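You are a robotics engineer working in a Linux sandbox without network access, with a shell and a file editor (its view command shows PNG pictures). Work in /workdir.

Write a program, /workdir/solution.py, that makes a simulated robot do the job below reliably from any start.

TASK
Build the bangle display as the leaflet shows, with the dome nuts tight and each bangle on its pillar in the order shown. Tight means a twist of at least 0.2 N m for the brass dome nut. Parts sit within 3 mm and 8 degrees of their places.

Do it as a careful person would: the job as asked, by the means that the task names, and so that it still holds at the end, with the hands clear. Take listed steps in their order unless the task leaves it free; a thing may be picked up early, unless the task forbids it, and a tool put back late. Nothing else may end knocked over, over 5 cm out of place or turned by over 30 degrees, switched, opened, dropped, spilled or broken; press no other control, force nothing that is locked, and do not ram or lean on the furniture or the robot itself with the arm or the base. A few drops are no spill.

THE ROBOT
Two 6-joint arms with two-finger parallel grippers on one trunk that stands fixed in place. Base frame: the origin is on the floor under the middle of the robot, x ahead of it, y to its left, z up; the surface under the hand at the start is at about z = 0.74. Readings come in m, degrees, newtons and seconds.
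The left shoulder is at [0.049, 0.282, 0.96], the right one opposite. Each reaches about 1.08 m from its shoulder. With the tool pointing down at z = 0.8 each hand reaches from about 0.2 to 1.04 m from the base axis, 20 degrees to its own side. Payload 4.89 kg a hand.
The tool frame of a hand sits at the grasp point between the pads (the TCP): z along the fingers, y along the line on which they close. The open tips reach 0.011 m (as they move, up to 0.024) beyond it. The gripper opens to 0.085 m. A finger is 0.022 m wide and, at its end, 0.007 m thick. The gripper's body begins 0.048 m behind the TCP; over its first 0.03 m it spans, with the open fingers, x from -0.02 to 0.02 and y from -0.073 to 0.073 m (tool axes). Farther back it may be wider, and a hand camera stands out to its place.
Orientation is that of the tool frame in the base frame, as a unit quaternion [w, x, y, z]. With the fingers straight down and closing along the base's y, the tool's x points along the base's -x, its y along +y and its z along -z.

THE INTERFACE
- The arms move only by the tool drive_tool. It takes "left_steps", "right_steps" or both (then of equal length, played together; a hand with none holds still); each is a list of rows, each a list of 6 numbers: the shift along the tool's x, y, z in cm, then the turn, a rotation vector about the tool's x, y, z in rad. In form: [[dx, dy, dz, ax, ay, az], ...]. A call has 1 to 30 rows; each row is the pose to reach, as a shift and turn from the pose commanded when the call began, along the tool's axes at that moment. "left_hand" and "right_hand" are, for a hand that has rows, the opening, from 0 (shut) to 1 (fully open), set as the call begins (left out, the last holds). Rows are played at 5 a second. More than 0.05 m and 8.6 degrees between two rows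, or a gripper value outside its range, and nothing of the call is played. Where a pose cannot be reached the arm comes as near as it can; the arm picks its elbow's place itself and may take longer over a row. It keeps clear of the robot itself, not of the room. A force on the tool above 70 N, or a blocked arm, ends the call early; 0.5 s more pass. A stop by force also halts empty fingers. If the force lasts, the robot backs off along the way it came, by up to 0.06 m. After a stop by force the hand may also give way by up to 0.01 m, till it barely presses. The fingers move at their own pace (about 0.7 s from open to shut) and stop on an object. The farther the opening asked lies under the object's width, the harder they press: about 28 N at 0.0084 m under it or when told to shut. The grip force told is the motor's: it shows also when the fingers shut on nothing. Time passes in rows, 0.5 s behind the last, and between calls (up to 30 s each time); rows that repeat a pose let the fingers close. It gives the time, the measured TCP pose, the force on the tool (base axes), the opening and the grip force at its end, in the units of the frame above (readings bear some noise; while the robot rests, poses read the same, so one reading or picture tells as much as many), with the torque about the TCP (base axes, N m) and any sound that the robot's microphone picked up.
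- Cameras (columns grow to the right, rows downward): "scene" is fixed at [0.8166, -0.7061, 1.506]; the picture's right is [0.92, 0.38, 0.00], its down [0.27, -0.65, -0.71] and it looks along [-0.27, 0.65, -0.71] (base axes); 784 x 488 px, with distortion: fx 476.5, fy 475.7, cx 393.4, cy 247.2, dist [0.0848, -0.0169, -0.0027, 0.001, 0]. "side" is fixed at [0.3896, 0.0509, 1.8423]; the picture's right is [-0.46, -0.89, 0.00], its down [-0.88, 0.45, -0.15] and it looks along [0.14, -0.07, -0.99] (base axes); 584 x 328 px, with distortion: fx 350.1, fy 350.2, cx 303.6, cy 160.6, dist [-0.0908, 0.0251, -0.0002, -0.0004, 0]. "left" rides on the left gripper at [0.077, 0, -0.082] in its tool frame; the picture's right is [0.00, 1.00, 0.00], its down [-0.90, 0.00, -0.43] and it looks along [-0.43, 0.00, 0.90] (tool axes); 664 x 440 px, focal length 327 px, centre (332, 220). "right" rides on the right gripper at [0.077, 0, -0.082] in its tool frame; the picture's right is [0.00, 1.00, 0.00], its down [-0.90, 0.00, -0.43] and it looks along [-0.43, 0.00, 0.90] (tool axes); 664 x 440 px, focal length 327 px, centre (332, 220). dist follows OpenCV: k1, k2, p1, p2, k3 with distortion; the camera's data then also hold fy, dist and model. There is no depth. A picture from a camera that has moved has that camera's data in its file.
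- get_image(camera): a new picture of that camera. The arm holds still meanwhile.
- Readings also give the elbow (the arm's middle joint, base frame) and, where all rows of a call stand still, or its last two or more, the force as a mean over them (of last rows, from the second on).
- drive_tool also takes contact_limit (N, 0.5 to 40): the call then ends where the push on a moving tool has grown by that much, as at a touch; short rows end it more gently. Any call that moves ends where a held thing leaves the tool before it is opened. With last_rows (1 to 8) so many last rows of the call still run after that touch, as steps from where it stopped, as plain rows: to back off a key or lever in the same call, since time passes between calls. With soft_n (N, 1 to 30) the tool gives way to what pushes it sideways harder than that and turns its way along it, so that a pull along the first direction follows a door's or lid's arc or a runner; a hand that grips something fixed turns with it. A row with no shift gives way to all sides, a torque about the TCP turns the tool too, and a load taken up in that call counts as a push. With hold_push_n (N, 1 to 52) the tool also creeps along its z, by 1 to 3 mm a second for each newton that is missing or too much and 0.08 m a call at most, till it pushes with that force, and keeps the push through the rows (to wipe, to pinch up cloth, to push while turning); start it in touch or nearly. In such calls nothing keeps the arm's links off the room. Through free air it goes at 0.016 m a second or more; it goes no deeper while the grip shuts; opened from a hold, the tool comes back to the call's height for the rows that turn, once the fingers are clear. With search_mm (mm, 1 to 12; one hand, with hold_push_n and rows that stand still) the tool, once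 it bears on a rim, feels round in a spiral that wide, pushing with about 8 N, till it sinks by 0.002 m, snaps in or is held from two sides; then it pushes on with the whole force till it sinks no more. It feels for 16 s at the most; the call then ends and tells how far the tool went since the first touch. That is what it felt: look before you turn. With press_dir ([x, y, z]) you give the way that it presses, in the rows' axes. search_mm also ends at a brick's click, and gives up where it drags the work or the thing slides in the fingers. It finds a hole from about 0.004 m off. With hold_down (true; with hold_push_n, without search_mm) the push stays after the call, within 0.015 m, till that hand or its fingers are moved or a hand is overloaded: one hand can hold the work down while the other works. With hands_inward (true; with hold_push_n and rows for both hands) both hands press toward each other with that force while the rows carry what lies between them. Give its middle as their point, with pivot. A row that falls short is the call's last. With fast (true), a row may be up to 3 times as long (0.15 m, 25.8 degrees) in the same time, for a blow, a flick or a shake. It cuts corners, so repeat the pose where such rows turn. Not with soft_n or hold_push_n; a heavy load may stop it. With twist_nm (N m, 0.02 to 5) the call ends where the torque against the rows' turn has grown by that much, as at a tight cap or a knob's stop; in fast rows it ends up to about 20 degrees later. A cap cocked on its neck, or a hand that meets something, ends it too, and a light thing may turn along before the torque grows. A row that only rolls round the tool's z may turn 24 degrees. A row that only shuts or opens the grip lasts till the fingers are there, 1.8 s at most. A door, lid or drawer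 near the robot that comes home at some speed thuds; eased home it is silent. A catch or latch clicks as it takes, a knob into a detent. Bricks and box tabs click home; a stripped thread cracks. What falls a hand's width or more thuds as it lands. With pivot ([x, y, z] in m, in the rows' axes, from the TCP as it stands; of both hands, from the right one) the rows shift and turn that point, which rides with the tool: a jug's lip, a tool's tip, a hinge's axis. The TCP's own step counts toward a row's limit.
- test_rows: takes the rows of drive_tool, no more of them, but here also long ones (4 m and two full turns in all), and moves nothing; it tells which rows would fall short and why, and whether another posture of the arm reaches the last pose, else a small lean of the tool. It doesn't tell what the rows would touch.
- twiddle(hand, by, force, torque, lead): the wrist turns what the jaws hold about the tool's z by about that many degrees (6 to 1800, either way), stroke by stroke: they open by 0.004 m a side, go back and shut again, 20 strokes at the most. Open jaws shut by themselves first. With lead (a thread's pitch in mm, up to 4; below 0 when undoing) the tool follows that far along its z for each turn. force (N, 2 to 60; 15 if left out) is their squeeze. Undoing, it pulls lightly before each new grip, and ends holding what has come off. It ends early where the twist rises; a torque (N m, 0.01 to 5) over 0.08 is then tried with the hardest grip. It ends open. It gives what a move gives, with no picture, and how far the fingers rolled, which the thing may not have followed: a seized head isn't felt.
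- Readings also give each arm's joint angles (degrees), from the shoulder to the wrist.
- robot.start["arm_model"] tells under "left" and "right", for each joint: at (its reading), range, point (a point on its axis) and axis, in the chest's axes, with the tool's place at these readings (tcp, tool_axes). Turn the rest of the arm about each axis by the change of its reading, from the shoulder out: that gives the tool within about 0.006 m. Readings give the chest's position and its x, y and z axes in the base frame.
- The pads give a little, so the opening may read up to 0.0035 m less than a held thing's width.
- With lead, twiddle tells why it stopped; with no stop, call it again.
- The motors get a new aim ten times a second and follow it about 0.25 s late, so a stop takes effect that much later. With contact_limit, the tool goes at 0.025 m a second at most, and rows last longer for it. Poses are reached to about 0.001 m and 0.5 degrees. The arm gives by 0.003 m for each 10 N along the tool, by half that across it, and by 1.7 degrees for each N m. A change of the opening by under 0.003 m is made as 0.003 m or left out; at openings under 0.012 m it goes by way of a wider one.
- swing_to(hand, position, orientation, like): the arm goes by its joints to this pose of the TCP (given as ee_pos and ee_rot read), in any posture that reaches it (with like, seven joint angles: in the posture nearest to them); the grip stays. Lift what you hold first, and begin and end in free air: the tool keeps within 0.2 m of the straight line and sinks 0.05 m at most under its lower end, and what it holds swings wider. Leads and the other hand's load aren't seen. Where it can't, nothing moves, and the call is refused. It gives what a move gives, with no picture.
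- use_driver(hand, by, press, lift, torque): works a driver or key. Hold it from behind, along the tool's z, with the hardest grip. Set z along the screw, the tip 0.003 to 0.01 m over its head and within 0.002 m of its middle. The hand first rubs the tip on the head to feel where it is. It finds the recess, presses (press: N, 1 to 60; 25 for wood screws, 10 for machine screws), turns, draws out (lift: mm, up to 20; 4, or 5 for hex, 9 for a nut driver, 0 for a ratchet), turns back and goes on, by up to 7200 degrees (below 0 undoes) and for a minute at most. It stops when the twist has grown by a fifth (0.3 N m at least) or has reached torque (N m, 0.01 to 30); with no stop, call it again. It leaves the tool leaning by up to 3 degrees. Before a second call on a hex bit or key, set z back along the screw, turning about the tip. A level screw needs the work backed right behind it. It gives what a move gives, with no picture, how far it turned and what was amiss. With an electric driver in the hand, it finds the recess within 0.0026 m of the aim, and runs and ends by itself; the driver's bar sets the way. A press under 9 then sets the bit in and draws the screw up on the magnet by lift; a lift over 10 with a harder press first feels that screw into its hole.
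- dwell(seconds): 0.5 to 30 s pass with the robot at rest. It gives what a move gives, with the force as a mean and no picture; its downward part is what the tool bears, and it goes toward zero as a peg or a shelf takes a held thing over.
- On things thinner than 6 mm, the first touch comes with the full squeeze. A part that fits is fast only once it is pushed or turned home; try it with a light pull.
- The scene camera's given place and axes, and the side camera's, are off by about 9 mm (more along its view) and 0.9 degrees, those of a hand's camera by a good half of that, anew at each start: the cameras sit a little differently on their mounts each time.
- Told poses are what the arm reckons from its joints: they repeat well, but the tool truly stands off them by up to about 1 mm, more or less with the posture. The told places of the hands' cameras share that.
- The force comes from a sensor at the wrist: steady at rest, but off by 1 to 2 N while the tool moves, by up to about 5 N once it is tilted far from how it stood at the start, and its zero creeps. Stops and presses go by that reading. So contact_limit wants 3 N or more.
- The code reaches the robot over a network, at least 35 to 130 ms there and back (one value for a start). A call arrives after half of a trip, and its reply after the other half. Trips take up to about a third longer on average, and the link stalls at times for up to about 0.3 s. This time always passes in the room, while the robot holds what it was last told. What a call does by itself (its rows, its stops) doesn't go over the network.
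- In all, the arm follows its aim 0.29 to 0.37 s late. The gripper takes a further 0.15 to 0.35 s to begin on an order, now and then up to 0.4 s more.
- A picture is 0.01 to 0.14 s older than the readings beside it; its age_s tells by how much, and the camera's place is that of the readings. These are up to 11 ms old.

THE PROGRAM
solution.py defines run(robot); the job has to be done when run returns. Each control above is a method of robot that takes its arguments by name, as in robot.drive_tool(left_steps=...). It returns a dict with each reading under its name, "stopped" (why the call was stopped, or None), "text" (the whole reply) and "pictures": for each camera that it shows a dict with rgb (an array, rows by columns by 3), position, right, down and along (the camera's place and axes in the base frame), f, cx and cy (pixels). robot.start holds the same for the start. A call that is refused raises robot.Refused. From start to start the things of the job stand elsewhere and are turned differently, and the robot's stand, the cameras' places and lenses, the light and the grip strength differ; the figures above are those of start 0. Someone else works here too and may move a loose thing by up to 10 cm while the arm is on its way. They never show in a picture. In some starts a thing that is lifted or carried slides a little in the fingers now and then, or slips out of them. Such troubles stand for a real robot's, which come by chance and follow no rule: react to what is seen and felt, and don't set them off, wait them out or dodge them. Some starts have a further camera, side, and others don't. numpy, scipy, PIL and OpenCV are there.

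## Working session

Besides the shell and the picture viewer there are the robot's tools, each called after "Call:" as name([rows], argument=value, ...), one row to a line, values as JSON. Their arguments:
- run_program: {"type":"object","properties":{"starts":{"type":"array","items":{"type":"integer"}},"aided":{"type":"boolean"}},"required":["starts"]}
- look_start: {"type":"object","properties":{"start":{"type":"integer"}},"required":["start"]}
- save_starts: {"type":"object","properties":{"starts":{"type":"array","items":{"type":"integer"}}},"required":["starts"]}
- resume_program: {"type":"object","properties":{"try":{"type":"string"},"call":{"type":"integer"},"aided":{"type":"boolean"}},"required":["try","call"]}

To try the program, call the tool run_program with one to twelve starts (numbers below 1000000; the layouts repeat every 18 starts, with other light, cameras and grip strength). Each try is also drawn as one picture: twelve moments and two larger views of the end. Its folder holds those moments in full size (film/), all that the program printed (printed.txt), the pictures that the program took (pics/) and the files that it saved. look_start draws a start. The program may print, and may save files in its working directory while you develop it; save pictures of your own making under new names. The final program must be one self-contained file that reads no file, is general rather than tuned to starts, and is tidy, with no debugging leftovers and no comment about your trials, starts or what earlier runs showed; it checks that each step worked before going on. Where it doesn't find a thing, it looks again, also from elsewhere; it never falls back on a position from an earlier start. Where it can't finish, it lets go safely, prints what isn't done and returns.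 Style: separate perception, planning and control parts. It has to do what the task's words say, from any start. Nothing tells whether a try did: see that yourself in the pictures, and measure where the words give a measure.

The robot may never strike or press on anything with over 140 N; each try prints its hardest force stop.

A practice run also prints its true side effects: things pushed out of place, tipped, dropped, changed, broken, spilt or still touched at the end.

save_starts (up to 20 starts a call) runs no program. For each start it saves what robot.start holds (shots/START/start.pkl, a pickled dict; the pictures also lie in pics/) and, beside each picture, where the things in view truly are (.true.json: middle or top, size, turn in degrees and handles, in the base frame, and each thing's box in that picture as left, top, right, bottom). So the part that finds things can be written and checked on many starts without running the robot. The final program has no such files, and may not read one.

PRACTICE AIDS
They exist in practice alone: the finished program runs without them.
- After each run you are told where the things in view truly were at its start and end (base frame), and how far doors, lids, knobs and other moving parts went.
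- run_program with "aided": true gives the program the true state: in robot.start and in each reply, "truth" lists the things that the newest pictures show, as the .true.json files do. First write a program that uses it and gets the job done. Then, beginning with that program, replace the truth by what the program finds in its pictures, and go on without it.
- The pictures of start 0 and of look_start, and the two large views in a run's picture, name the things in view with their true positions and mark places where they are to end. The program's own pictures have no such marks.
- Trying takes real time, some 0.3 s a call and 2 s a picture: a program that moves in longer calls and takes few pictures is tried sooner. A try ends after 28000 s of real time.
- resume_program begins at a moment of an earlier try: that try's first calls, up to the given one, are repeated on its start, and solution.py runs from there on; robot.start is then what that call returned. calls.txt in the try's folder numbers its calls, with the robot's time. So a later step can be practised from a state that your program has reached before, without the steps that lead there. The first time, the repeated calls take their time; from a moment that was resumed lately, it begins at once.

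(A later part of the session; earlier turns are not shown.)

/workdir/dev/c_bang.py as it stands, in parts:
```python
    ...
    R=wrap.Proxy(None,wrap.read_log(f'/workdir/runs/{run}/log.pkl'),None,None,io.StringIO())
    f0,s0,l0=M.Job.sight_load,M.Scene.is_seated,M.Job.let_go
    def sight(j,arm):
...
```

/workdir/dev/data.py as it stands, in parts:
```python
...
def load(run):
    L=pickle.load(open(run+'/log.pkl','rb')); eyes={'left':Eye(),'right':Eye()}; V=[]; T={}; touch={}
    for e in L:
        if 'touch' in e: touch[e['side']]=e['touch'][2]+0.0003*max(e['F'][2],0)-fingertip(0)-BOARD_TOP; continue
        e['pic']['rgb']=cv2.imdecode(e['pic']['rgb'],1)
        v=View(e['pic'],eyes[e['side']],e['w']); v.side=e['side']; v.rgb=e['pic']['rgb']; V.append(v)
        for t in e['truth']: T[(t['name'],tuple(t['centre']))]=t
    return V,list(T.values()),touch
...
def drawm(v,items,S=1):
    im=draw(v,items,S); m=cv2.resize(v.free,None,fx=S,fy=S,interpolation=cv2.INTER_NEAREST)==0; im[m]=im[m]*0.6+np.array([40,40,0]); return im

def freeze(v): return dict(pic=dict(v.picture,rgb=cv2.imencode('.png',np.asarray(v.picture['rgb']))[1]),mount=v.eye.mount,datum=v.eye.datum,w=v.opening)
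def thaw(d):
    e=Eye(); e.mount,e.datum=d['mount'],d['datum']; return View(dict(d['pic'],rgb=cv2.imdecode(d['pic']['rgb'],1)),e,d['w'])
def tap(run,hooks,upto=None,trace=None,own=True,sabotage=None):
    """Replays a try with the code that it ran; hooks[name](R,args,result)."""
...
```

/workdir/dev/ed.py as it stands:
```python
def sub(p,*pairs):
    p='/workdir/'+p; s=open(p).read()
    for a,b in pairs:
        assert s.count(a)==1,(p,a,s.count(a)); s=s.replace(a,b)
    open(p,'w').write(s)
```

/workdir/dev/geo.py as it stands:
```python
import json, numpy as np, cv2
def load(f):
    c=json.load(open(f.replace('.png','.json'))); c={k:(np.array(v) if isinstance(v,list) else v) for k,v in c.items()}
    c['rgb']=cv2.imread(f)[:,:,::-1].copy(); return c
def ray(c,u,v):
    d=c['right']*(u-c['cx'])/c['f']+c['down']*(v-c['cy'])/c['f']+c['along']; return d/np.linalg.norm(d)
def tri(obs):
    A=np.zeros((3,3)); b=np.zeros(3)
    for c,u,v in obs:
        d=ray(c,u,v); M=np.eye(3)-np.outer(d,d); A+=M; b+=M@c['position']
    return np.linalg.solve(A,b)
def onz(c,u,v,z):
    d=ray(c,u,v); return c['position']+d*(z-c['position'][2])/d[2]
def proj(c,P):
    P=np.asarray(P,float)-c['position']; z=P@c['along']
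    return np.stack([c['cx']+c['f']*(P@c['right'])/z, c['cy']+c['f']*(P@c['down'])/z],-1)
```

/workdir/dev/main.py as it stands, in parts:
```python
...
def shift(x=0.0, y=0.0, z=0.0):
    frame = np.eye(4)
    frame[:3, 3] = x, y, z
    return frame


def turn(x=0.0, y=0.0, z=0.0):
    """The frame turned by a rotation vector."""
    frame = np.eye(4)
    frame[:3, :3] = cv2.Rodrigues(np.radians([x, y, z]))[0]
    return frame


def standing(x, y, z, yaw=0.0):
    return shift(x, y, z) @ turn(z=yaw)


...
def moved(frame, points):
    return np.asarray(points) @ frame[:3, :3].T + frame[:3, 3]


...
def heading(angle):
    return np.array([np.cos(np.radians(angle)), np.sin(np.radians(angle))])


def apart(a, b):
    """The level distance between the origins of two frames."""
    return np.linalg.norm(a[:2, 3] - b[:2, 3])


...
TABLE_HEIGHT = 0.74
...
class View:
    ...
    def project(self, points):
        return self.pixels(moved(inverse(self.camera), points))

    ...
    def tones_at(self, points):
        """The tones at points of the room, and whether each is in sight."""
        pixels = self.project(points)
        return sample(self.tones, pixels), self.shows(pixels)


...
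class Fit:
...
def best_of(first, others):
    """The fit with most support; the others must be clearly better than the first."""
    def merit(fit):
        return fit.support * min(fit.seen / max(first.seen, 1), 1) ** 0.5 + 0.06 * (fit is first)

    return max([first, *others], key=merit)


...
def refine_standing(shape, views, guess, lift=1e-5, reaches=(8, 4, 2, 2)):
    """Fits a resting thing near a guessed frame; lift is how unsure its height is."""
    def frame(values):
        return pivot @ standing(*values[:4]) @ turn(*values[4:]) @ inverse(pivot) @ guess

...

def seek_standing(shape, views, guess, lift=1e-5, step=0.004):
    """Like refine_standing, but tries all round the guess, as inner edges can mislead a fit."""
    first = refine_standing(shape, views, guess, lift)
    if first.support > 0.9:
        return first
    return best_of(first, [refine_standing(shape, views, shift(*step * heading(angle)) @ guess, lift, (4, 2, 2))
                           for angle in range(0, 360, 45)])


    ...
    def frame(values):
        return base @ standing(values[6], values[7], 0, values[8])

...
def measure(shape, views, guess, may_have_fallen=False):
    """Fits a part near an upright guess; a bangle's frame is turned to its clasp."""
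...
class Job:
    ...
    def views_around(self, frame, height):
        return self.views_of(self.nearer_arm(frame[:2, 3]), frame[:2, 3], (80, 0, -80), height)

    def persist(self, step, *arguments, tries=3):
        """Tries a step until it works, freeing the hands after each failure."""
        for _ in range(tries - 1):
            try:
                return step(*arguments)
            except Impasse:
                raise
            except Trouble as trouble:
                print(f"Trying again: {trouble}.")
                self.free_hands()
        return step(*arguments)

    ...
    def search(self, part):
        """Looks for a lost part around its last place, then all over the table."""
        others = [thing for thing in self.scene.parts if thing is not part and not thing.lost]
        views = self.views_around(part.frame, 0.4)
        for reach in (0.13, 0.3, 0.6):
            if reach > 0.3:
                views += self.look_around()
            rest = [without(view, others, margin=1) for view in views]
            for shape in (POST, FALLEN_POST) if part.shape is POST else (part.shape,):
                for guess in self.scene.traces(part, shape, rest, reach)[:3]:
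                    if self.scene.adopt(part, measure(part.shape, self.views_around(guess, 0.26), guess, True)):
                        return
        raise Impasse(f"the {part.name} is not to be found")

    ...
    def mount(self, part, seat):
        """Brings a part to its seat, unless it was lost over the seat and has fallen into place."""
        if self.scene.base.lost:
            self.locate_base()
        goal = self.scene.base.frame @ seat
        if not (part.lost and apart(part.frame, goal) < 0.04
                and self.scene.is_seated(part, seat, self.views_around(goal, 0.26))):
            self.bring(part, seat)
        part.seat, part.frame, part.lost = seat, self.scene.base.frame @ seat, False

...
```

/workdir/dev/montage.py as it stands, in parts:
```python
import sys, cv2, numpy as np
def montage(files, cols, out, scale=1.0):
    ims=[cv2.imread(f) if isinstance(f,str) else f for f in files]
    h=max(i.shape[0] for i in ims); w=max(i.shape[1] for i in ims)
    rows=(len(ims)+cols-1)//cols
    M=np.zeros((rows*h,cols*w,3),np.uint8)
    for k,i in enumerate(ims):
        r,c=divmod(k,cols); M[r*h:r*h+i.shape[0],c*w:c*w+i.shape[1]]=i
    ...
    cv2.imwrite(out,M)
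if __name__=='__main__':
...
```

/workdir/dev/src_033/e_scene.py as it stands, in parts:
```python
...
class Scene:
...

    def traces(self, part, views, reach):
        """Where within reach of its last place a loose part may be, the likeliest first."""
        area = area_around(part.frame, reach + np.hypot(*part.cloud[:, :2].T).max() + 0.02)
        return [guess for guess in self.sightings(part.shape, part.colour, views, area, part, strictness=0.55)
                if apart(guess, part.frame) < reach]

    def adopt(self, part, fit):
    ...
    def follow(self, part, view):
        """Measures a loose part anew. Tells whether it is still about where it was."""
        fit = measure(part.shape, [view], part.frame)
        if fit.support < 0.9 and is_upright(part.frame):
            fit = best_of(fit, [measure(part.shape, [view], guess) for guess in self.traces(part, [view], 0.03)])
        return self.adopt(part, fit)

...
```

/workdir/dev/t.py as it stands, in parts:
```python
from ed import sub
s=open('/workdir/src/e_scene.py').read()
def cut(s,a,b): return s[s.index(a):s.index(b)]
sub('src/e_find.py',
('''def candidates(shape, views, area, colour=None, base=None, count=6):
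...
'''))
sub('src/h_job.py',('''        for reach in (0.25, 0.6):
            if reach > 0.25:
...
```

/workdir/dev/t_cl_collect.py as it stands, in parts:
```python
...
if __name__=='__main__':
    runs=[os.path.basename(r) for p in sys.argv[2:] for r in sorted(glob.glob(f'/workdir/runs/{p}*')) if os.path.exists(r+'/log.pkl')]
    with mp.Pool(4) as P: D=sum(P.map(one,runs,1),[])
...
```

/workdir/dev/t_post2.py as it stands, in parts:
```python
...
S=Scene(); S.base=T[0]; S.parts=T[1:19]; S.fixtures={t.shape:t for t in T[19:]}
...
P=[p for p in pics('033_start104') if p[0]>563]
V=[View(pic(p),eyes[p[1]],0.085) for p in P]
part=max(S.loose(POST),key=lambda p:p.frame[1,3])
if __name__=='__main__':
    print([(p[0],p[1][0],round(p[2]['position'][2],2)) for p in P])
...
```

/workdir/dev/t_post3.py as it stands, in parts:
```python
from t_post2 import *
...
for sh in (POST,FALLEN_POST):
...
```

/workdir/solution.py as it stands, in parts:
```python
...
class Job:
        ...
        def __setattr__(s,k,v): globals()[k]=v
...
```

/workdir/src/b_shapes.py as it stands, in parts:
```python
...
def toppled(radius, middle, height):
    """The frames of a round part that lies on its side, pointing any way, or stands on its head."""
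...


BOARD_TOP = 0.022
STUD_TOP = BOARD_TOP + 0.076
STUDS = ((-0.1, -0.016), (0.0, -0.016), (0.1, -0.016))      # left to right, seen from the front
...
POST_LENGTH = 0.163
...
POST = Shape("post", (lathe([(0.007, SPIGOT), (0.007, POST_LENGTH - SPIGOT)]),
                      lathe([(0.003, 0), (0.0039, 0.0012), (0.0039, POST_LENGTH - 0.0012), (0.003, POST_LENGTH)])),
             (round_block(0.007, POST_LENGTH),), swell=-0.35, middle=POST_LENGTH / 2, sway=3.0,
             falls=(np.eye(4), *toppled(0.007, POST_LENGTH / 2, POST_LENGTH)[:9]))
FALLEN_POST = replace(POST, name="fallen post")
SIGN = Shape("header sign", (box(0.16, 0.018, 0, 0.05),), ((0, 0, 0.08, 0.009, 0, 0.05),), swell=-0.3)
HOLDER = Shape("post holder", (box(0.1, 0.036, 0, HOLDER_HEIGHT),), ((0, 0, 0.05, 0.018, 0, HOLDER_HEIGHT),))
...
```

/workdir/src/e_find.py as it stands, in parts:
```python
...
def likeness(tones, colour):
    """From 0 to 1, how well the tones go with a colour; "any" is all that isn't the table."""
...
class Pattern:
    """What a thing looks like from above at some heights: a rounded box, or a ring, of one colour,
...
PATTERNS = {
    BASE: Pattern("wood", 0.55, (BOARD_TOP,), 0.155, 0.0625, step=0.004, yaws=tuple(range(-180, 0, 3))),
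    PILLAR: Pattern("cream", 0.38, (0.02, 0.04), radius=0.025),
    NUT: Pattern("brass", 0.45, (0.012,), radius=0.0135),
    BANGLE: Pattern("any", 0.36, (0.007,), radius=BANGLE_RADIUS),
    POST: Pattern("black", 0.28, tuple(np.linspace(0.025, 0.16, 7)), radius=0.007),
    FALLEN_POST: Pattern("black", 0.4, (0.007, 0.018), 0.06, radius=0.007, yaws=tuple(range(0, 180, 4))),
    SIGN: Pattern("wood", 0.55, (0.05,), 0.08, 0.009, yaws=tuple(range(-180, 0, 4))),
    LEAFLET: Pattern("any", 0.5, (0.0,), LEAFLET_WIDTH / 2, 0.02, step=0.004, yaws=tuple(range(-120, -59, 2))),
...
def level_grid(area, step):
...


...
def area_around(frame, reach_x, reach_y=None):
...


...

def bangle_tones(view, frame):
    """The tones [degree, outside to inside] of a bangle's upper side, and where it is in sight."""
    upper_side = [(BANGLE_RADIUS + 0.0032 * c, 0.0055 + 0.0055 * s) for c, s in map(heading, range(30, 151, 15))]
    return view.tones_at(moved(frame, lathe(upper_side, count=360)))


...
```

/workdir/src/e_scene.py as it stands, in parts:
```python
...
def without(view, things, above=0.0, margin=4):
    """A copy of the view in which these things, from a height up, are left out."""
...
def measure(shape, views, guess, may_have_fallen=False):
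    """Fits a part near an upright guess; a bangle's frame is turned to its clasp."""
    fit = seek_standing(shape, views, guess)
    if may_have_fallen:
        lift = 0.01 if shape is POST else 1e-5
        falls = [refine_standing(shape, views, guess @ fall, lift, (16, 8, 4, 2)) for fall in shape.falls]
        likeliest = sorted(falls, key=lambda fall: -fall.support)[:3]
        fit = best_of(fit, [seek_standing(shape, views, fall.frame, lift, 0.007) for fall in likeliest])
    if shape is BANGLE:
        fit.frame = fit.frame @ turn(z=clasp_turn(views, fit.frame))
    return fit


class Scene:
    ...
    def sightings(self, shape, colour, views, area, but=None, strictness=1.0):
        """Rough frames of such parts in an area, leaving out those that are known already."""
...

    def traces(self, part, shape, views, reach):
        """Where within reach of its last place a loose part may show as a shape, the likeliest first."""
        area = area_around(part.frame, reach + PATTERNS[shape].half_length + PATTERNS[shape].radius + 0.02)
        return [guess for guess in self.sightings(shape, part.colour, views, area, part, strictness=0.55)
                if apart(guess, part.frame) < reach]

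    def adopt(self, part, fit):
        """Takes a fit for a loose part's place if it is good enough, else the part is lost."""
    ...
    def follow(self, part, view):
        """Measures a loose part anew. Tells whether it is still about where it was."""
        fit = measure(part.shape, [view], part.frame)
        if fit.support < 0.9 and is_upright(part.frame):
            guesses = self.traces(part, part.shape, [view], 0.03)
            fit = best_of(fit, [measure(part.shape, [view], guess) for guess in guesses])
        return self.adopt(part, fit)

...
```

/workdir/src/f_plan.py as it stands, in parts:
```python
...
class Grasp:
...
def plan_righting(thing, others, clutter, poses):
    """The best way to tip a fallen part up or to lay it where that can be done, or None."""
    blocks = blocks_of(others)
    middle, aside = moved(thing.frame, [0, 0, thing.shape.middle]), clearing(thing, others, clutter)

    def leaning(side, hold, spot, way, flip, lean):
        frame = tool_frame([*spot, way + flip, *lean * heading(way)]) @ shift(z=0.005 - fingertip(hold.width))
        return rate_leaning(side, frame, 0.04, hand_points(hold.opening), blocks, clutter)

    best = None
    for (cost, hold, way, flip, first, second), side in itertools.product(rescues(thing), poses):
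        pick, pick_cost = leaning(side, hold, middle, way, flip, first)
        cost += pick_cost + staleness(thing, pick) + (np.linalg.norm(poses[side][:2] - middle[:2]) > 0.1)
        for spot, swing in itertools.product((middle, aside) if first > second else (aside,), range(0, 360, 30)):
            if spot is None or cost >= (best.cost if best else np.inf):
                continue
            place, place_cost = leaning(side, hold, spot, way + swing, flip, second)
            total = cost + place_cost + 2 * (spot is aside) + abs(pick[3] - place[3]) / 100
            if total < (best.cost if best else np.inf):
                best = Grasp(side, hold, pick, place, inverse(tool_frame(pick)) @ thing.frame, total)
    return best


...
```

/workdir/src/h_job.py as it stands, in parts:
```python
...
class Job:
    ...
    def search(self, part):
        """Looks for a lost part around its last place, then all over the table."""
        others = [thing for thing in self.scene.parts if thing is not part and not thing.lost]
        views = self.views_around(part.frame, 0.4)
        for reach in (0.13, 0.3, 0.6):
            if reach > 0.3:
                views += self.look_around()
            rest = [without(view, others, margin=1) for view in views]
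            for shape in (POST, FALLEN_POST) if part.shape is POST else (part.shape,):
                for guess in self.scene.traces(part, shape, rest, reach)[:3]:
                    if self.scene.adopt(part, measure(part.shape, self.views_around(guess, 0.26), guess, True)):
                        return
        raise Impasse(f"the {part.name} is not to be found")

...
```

View /tmp/v.png

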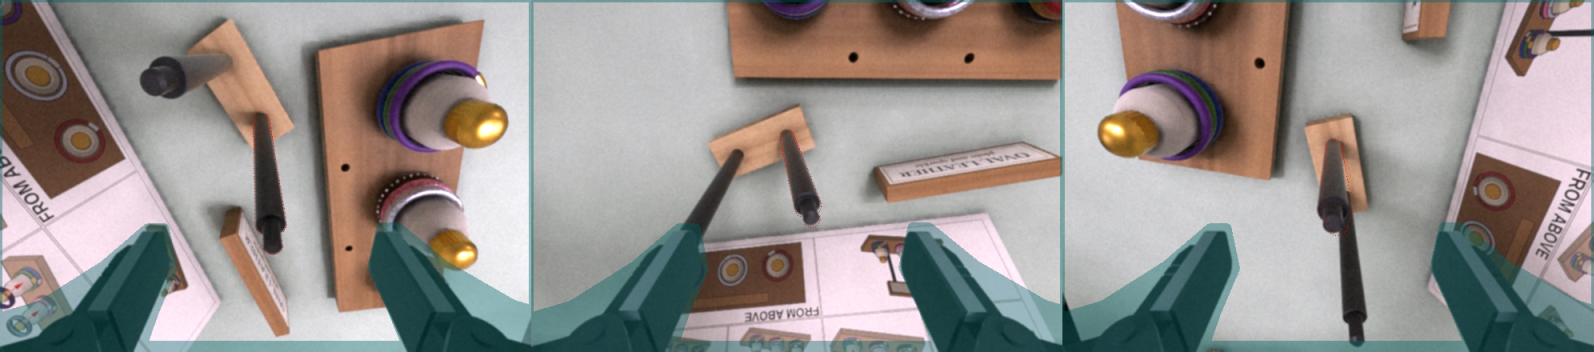

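```bash
cd /workdir/dev && python3 - <<'E'
import ed
ed.sub('src/b_shapes.py',
('''             falls=(np.eye(4), *toppled(0.007, POST_LENGTH / 2, POST_LENGTH)[:9]))
''','''             falls=leaning(7.0, POST_LENGTH / 2) + toppled(0.007, POST_LENGTH / 2, POST_LENGTH)[:9])
'''),
('''BOARD_TOP = 0.022
''','''def leaning(angle, middle):
    """The frames of a part that leans by an angle, any way."""
    return tuple(shift(z=middle) @ turn(*angle * heading(way)) @ shift(z=-middle) for way in range(0, 360, 45))


BOARD_TOP = 0.022
'''))
ed.sub('src/f_plan.py',('def leaning(side, hold, spot','def posed(side, hold, spot'),('= leaning(side, hold, middle','= posed(side, hold, middle'),('= leaning(side, hold, spot','= posed(side, hold, spot'))
E
time python3 t_post3.py | head -16
cat > t_post4.py <<'E'
from data import *
import sys,multiprocessing as mp,contextlib
def one(run):
    got=[]
    def h(R,a,r):
        if a[0].name=='post' and len(a[1])==1: got.append(dict(run=run,n=R.n,v=freeze(a[1][0]),g=a[2].copy(),F=r.frame.copy(),sup=r.support,kind='seek'))
    def h2(R,a,r):
        if a[1].shape.name=='post': got.append(dict(run=run,n=R.n,v=freeze(a[3][0]),g=a[0].base.frame@a[2],F=a[0].base.frame@a[2],sup=r,kind='seat'))
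    try:
        with contextlib.redirect_stdout(io.StringIO()): tap(run,{'seek_standing':h,'Scene.is_seated':h2})
    except Exception as e: print(run,repr(e)[:100])
    return got
if __name__=='__main__':
    runs=[os.path.basename(r) for p in sys.argv[2:] for r in sorted(glob.glob(f'/workdir/runs/{p}*')) if os.path.exists(r+'/log.pkl')]
    with mp.Pool(2) as P: D=sum(P.map(one,runs,1),[])
    pickle.dump(D,open(sys.argv[1],'wb')); print(len(runs),len(D))
E
OMP_NUM_THREADS=1 timeout 560 python3 t_post4.py posts.pkl 031 034
```

```text
post [array([770.45, -75.46, 746.  ,   0.  ]), array([724.45, 106.54, 746.  ,   0.  ]), array([722.45, -83.46, 746.  ,   0.  ]), array([724.45, 138.54, 746.  ,   0.  ]), array([724.45,  64.54, 746.  ,   0.  ])]
fallen post [array([ 816.45, -231.46,  740.  ,  108.  ]), array([726.45, 100.54, 740.  ,  88.  ]), array([724.45, -59.46, 740.  ,  88.  ]), array([724.45,  40.54, 740.  ,  88.  ])]
0.7593220338983051 295 [772.19 -80.87 828.01] [774.37 -90.56 747.11] [-1.53  6.81]
    0.9834710743801653 121 [772.24 -80.77 828.01] [-1.58  6.73]
    0.9294117647058824 85 [771.24 -81.17 828.01] [-1.82  6.8 ]
    0.8863636363636364 88 [770.69 -80.36 828.01] [-1.99  7.05]
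0.48484848484848486 297 [770.19 -76.68 827.5 ] [768.68 -76.6  746.01] [ 1.06 -0.05]
    0.4528301886792453 106 [770.67 -75.84 827.5 ] [1.59 1.56]
    0.6210526315789474 95 [769.13 -76.61 827.5 ] [ 3.41 -0.27]
    0.5405405405405406 111 [769.94 -76.33 827.5 ] [ 1.93 -2.35]
0.5088967971530249 281 [775.48 -76.98 827.5 ] [776.  -77.4 746. ] [-0.36  0.3 ]
    0.6495726495726496 117 [775.32 -83.94 827.5 ] [0.41 4.61]
    0.5903614457831325 83 [774.52 -77.16 827.5 ] [2.7  0.06]
    0.6039603960396039 101 [771.92 -78.42 827.5 ] [-0.41 -1.05]
-60 [ 0.87  0.   -0.5 ] [[  5.    -7.   100.  ]
 [ -6.    -7.    80.95]]
18 110
real	0m5.937s
user	0m5.832s
sys	0m0.281s
```

```bash
cd /workdir/dev && cat > t_post5.py <<'E'
from data import *
D=pickle.load(open('posts.pkl','rb'))
for kind in ('seek','seat'):
    O=[]
    for d in D:
        if d['kind']!=kind: continue
        v=thaw(d['v']); f=seek_standing(POST,[v],d['g']) if kind=='seek' else refine_standing(POST,[v],d['g'],lift=0.001)
        O.append([f.support,d['sup'],np.linalg.norm(moved(f.frame,[0,0,0.1285])-moved(d['F'],[0,0,0.1285]))*1000,np.degrees(np.hypot(*f.frame[:2,2])),np.linalg.norm(f.values[:3])*1000])
    O=np.array(O,float); print(kind,len(O),'cols: support new, old, shift at grip mm, lean deg, values mm'); print(np.percentile(O,[0,10,50,90,100],axis=0))
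E
python3 t_post5.py
```

```text
seek 74 cols: support new, old, shift at grip mm, lean deg, values mm
[[0.8  0.79 0.   0.01 0.02]
 [0.9  0.89 0.02 0.06 0.13]
 [0.95 0.95 0.07 0.19 0.36]
 [1.   1.   0.23 0.65 0.61]
 [1.   1.   0.39 1.05 5.09]]
seat 36 cols: support new, old, shift at grip mm, lean deg, values mm
[[0.83 1.   0.13 0.02 0.06]
 [0.88 1.   0.18 0.08 0.21]
 [0.95 1.   0.44 0.19 0.5 ]
 [0.99 1.   0.78 0.65 0.89]
 [1.   1.   2.8  1.36 1.68]]
```

```bash
cd /workdir/dev && cat > t_post6.py <<'E'
from t_post2 import *
g=standing(0.7705,-0.0755,0.746)
f=measure(POST,V[3:6],g,True)
ims=[]
for k in (12,13,14,29,30,31):
    f1=measure(POST,[V[k]],f.frame); print(P[k][0],f1.support,f1.frame[:3,3]*1000,np.degrees(f1.frame[:2,2]))
    ims.append(drawm(V[k],[(POST,f.frame)]))
montage(ims,3,'/tmp/v.png',0.8)
for fall in POST.falls[:8]:
    r=refine_standing(POST,V[12:15],g@fall,0.01,(16,8,4,2)); print(round(r.support,2),r.frame[:3,3]*1000,np.degrees(r.frame[:2,2]))
E
python3 t_post6.py
```

```text
598 0.49586776859504134 [771.32 -95.55 747.34] [-1.71  8.07]
600 0.4777777777777778 [773.92 -92.33 747.19] [-0.13  7.5 ]
602 0.7640449438202247 [773.67 -91.72 747.05] [-1.07  6.63]
638 0.5564516129032258 [775.44 -91.49 747.15] [-0.13  7.29]
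640 0.4457831325301205 [769.39 -95.87 747.57] [1.29 9.22]
642 0.8023255813953488 [773.49 -91.75 747.04] [-1.02  6.56]
0.48 [771.34 -71.   751.33] [ 0.25 -5.  ]
0.4 [764.11 -73.48 748.24] [ 4.97 -2.87]
0.42 [760.   -76.58 743.59] [ 7.43 -0.06]
0.43 [760.3  -79.03 743.97] [7.03 3.3 ]
0.41 [775.04 -91.67 752.86] [-2.01  8.97]
0.43 [778.48 -80.11 747.54] [-4.7   3.52]
0.46 [782.7  -77.4  747.94] [-8.02  0.44]
0.43 [782.23 -74.02 744.72] [-6.75 -1.94]
```

View /tmp/v.png

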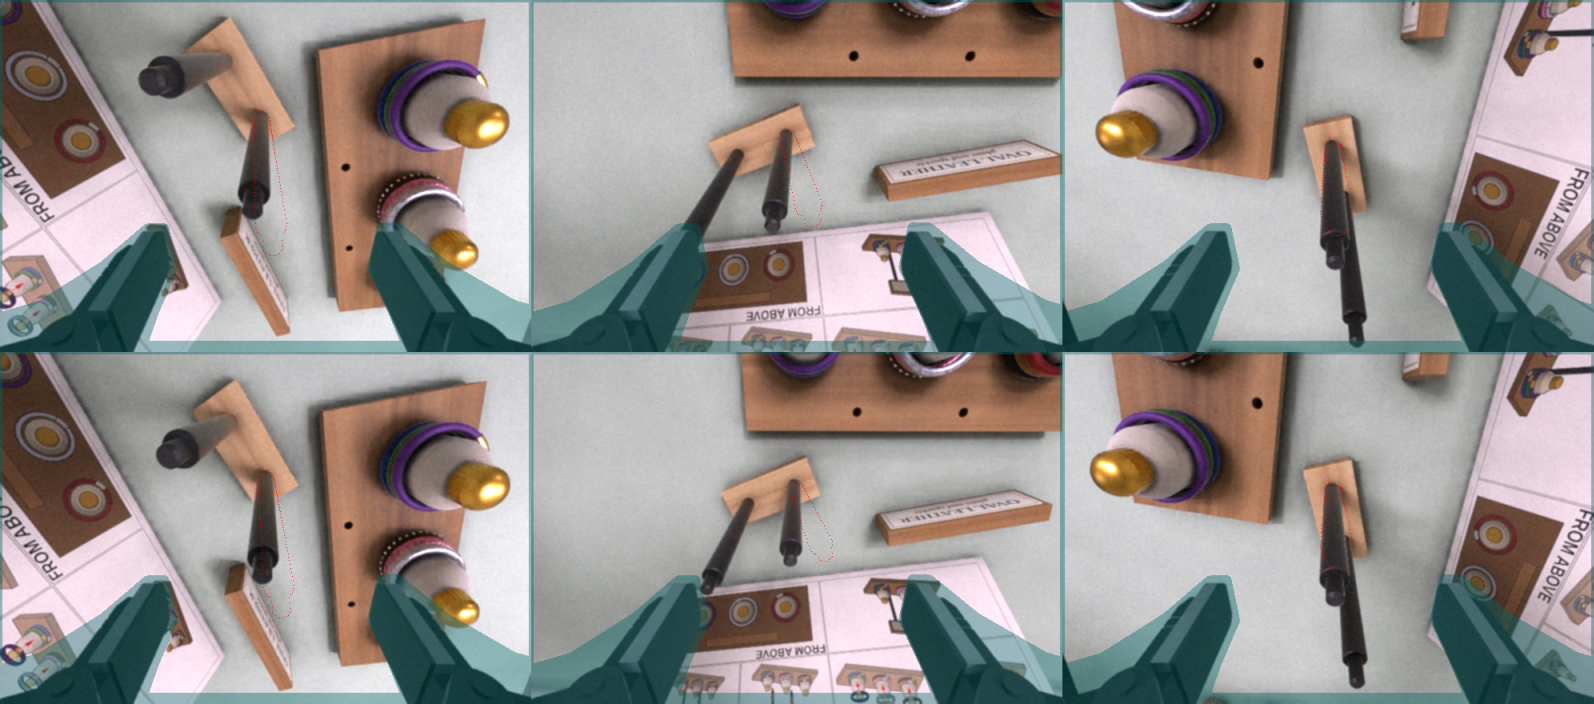

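```bash
cd /workdir/dev && python3 - <<'E'
import ed
ed.sub('src/h_job.py',
('''    def persist(self''','''    def close_views(self, part, frame):
        """Pictures of where a lost part may stand, from high enough to pass over it."""
        return self.views_around(frame, max(0.26, replace(part, frame=frame).top - TABLE_HEIGHT + 0.13))

    def persist(self'''),
('measure(part.shape, self.views_around(guess, 0.26), guess, True)','measure(part.shape, self.close_views(part, guess), guess, True)'),
('self.views_around(goal, 0.26)','self.close_views(part, goal)'))
E
cat > t_post7.py <<'E'
from t_post2 import *
rng=np.random.default_rng(0)
P2=replace(POST,falls=(np.eye(4),))
import main
for name,falls in (('leaning',POST.falls[:8]),('identity',(np.eye(4),))):
    object.__setattr__(POST,'falls',falls); ok=[]
    for k,c in ((3,(0.7722,-0.0809)),(12,(0.774,-0.09))):
        for a in range(0,360,45):
            f=measure(POST,V[k:k+3],standing(*(c+0.008*heading(a)),0.746),True); ok.append(round(float(f.support),2))
    print(name,ok)
E
python3 t_post7.py; sed -n 1,200p sab.py | head -0
```

```text
leaning [0.57, 0.53, 0.57, 0.7, 0.51, 0.76, 0.49, 0.51, 0.48, 0.48, 0.52, 0.65, 0.49, 0.58, 0.62, 0.66]
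identity [0.45, 0.4, 0.46, 0.58, 0.42, 0.51, 0.49, 0.44, 0.59, 0.48, 0.52, 0.51, 0.49, 0.65, 0.62, 0.62]
```

```bash
cd /workdir/dev && python3 - <<'E'
import ed
ed.sub('src/b_shapes.py',
(''', sway=3.0,
             falls=leaning(7.0, POST_LENGTH / 2) + toppled(0.007, POST_LENGTH / 2, POST_LENGTH)[:9])
FALLEN_POST = replace(POST, name="fallen post")
''',''', sway=3.0)
'''),
('''def leaning(angle, middle):
    """The frames of a part that leans by an angle, any way."""
    return tuple(shift(z=middle) @ turn(*angle * heading(way)) @ shift(z=-middle) for way in range(0, 360, 45))


''',''))
ed.sub('src/e_find.py',
('''    FALLEN_POST: Pattern("black", 0.4, (0.007, 0.018), 0.06, radius=0.007, yaws=tuple(range(0, 180, 4))),
''',''),
('''def bangle_tones(''','''def black_cloud(views, area, step=0.004):
    """The points over an area that look black in the views, of which at least two must show them."""
    grid, cloud = level_grid(area, step), []
    for z in TABLE_HEIGHT + np.arange(0.005, POST_LENGTH + BOARD_TOP, step):
        points = np.dstack([grid, np.full(grid.shape[:2], z)])
        tones, shown = map(np.array, zip(*(view.tones_at(points) for view in views)))
        doubt = np.sum(-np.log(likeness(tones, "black") + 0.02) * shown, 0) / np.maximum(shown.sum(0), 1)
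        cloud.append(points[(doubt < 0.8) & (shown.sum(0) > 1)])
    return np.vstack(cloud)


def find_rods(views, area):
    """Yields the frames of what may be posts, however they stand, lean or lie, the clearest first."""
    def on_rod(a, b, radius):
        offsets, axis = cloud - (a + b) / 2, (b - a) / np.linalg.norm(b - a)
        return (np.linalg.norm(np.cross(offsets, axis), axis=1) < radius) & (np.abs(offsets @ axis) < 0.11)

    cloud, chance = black_cloud(views, area), np.random.default_rng(0)
    while len(cloud) > 100:
        pairs = [(a, b) for a, b in chance.choice(cloud, (4000, 2)) if 0.07 < np.linalg.norm(b - a) < POST_LENGTH]
        best = max(pairs[:400], key=lambda pair: on_rod(*pair, 0.006).sum(), default=None)
        if best is None or on_rod(*best, 0.006).sum() < 100:
            return
        rod = cloud[on_rod(*best, 0.011)]
        axis = np.linalg.eigh(np.cov(rod.T))[1][:, -1]
        x, y, z = axis = axis * np.copysign(1, axis[2])
        middle = rod.mean(0) + axis * np.percentile((rod - rod.mean(0)) @ axis, (1, 99)).mean()
        yield standing(*middle, np.degrees(np.arctan2(y, x))) @ turn(y=np.degrees(np.arccos(z))) @ shift(z=-POST.middle)
        cloud = cloud[~on_rod(*best, 0.015)]


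def bangle_tones('''))
ed.sub('src/e_scene.py',
('''    fit = seek_standing(shape, views, guess)
    if may_have_fallen:
        lift = 0.01 if shape is POST else 1e-5
        falls = [refine_standing(shape, views, guess @ fall, lift, (16, 8, 4, 2)) for fall in shape.falls]
        likeliest = sorted(falls, key=lambda fall: -fall.support)[:3]
        fit = best_of(fit, [seek_standing(shape, views, fall.frame, lift, 0.007) for fall in likeliest])
''','''    fit = seek_standing(shape, views, guess, lift=0.005 if may_have_fallen and shape is POST else 1e-5)
    if may_have_fallen:
        falls = [refine_standing(shape, views, guess @ fall, reaches=(16, 8, 4, 2)) for fall in shape.falls]
        likeliest = sorted(falls, key=lambda fall: -fall.support)[:3]
        fit = best_of(fit, [seek_standing(shape, views, fall.frame, step=0.007) for fall in likeliest])
'''),
('''    def traces(self, part, shape, views, reach):
        """Where within reach of its last place a loose part may show as a shape, the likeliest first."""
        area = area_around(part.frame, reach + PATTERNS[shape].half_length + PATTERNS[shape].radius + 0.02)
        return [guess for guess in self.sightings(shape, part.colour, views, area, part, strictness=0.55)
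                if apart(guess, part.frame) < reach]
''','''    def traces(self, part, views, reach):
        """Where within reach of its last place a loose part may be, the likeliest first."""
        area = area_around(part.frame, reach + np.hypot(*part.cloud[:, :2].T).max() + 0.02)
        return [guess for guess in self.sightings(part.shape, part.colour, views, area, part, strictness=0.55)
                if apart(guess, part.frame) < reach]
'''),
('''            guesses = self.traces(part, part.shape, [view], 0.03)
            fit = best_of(fit, [measure(part.shape, [view], guess) for guess in guesses])
''','''            fit = best_of(fit, [measure(part.shape, [view], guess) for guess in self.traces(part, [view], 0.03)])
'''))
ed.sub('src/h_job.py',
('''            for shape in (POST, FALLEN_POST) if part.shape is POST else (part.shape,):
                for guess in self.scene.traces(part, shape, rest, reach)[:3]:
                    if self.scene.adopt(part, measure(part.shape, self.close_views(part, guess), guess, True)):
                        return
''','''            guesses = (find_rods(rest, area_around(part.frame, reach + 0.06)) if part.shape is POST
                       else self.scene.traces(part, rest, reach))
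            for guess in itertools.islice(guesses, 3):
                if self.scene.adopt(part, measure(part.shape, self.close_views(part, guess), guess, True)):
                    return
'''))
E
cat > t_post8.py <<'E'
from t_post2 import *
import time
others=[t for t in S.parts if t is not part]
def show(F): return (moved(F,[0,0,0.0815])*1000).round(1),F[:3,2].round(2)
for ks,close,reach in (([0,1,2],3,0.19),([0,1,2],3,0.36),(range(21,29),29,0.66)):
    rest=[without(V[k],others,margin=1) for k in ks]; t=time.time()
    c=black_cloud(rest,area_around(part.frame,reach)); print('cloud',len(c),round(time.time()-t,1))
    for g in itertools.islice(find_rods(rest,area_around(part.frame,reach)),3):
        f=measure(POST,V[close:close+3],g,True); print('  ',*show(g),round(f.support,2),*show(f.frame))
    if reach<0.2:
        ims=[]
        for v in rest:
            im=drawm(v,[])
            for p in v.project(c): cv2.circle(im,(int(p[0]),int(p[1])),0,(0,0,255),-1)
            ims.append(im)
        montage(ims,3,'/tmp/v.png',0.8)
    print(time.time()-t)
E
python3 t_post8.py
```

```text
cloud 947 0.0
   [771.8 -77.9 845.9] [-0.03  0.11  0.99] 0.66 [771.7 -78.7 846.2] [-0.03  0.12  0.99]
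   [723.7 -11.2 761.1] [-0.    1.    0.05] 0.61 [726.1 -11.5 762.1] [ 0.01  1.   -0.  ]
0.4467809200286865
cloud 28469 0.2
   [444.6  30.4 800.5] [ 0.03 -0.88  0.48] 0.0 [444.6  30.4 800.5] [ 0.03 -0.88  0.48]
   [480.9  35.  859.6] [ 0.3  -0.75  0.59] 0.0 [480.9  35.  859.6] [ 0.3  -0.75  0.59]
   [493.3  36.7 830.7] [ 0.51 -0.1   0.85] 0.0 [493.3  36.7 830.7] [ 0.51 -0.1   0.85]
1.4067938327789307
cloud 115999 1.3
   [251.4 371.5 750.5] [ 0.92 -0.4   0.  ] 0.0 [251.4 371.5 750.5] [ 0.92 -0.4   0.  ]
   [300.9 351.8 777. ] [-0.87  0.49  0.  ] 0.0 [300.9 351.8 777. ] [-0.87  0.49  0.  ]
   [597.4 501.5 807. ] [-0.78 -0.52  0.36] 0.0 [597.4 501.5 807. ] [-0.78 -0.52  0.36]
6.590490102767944
```

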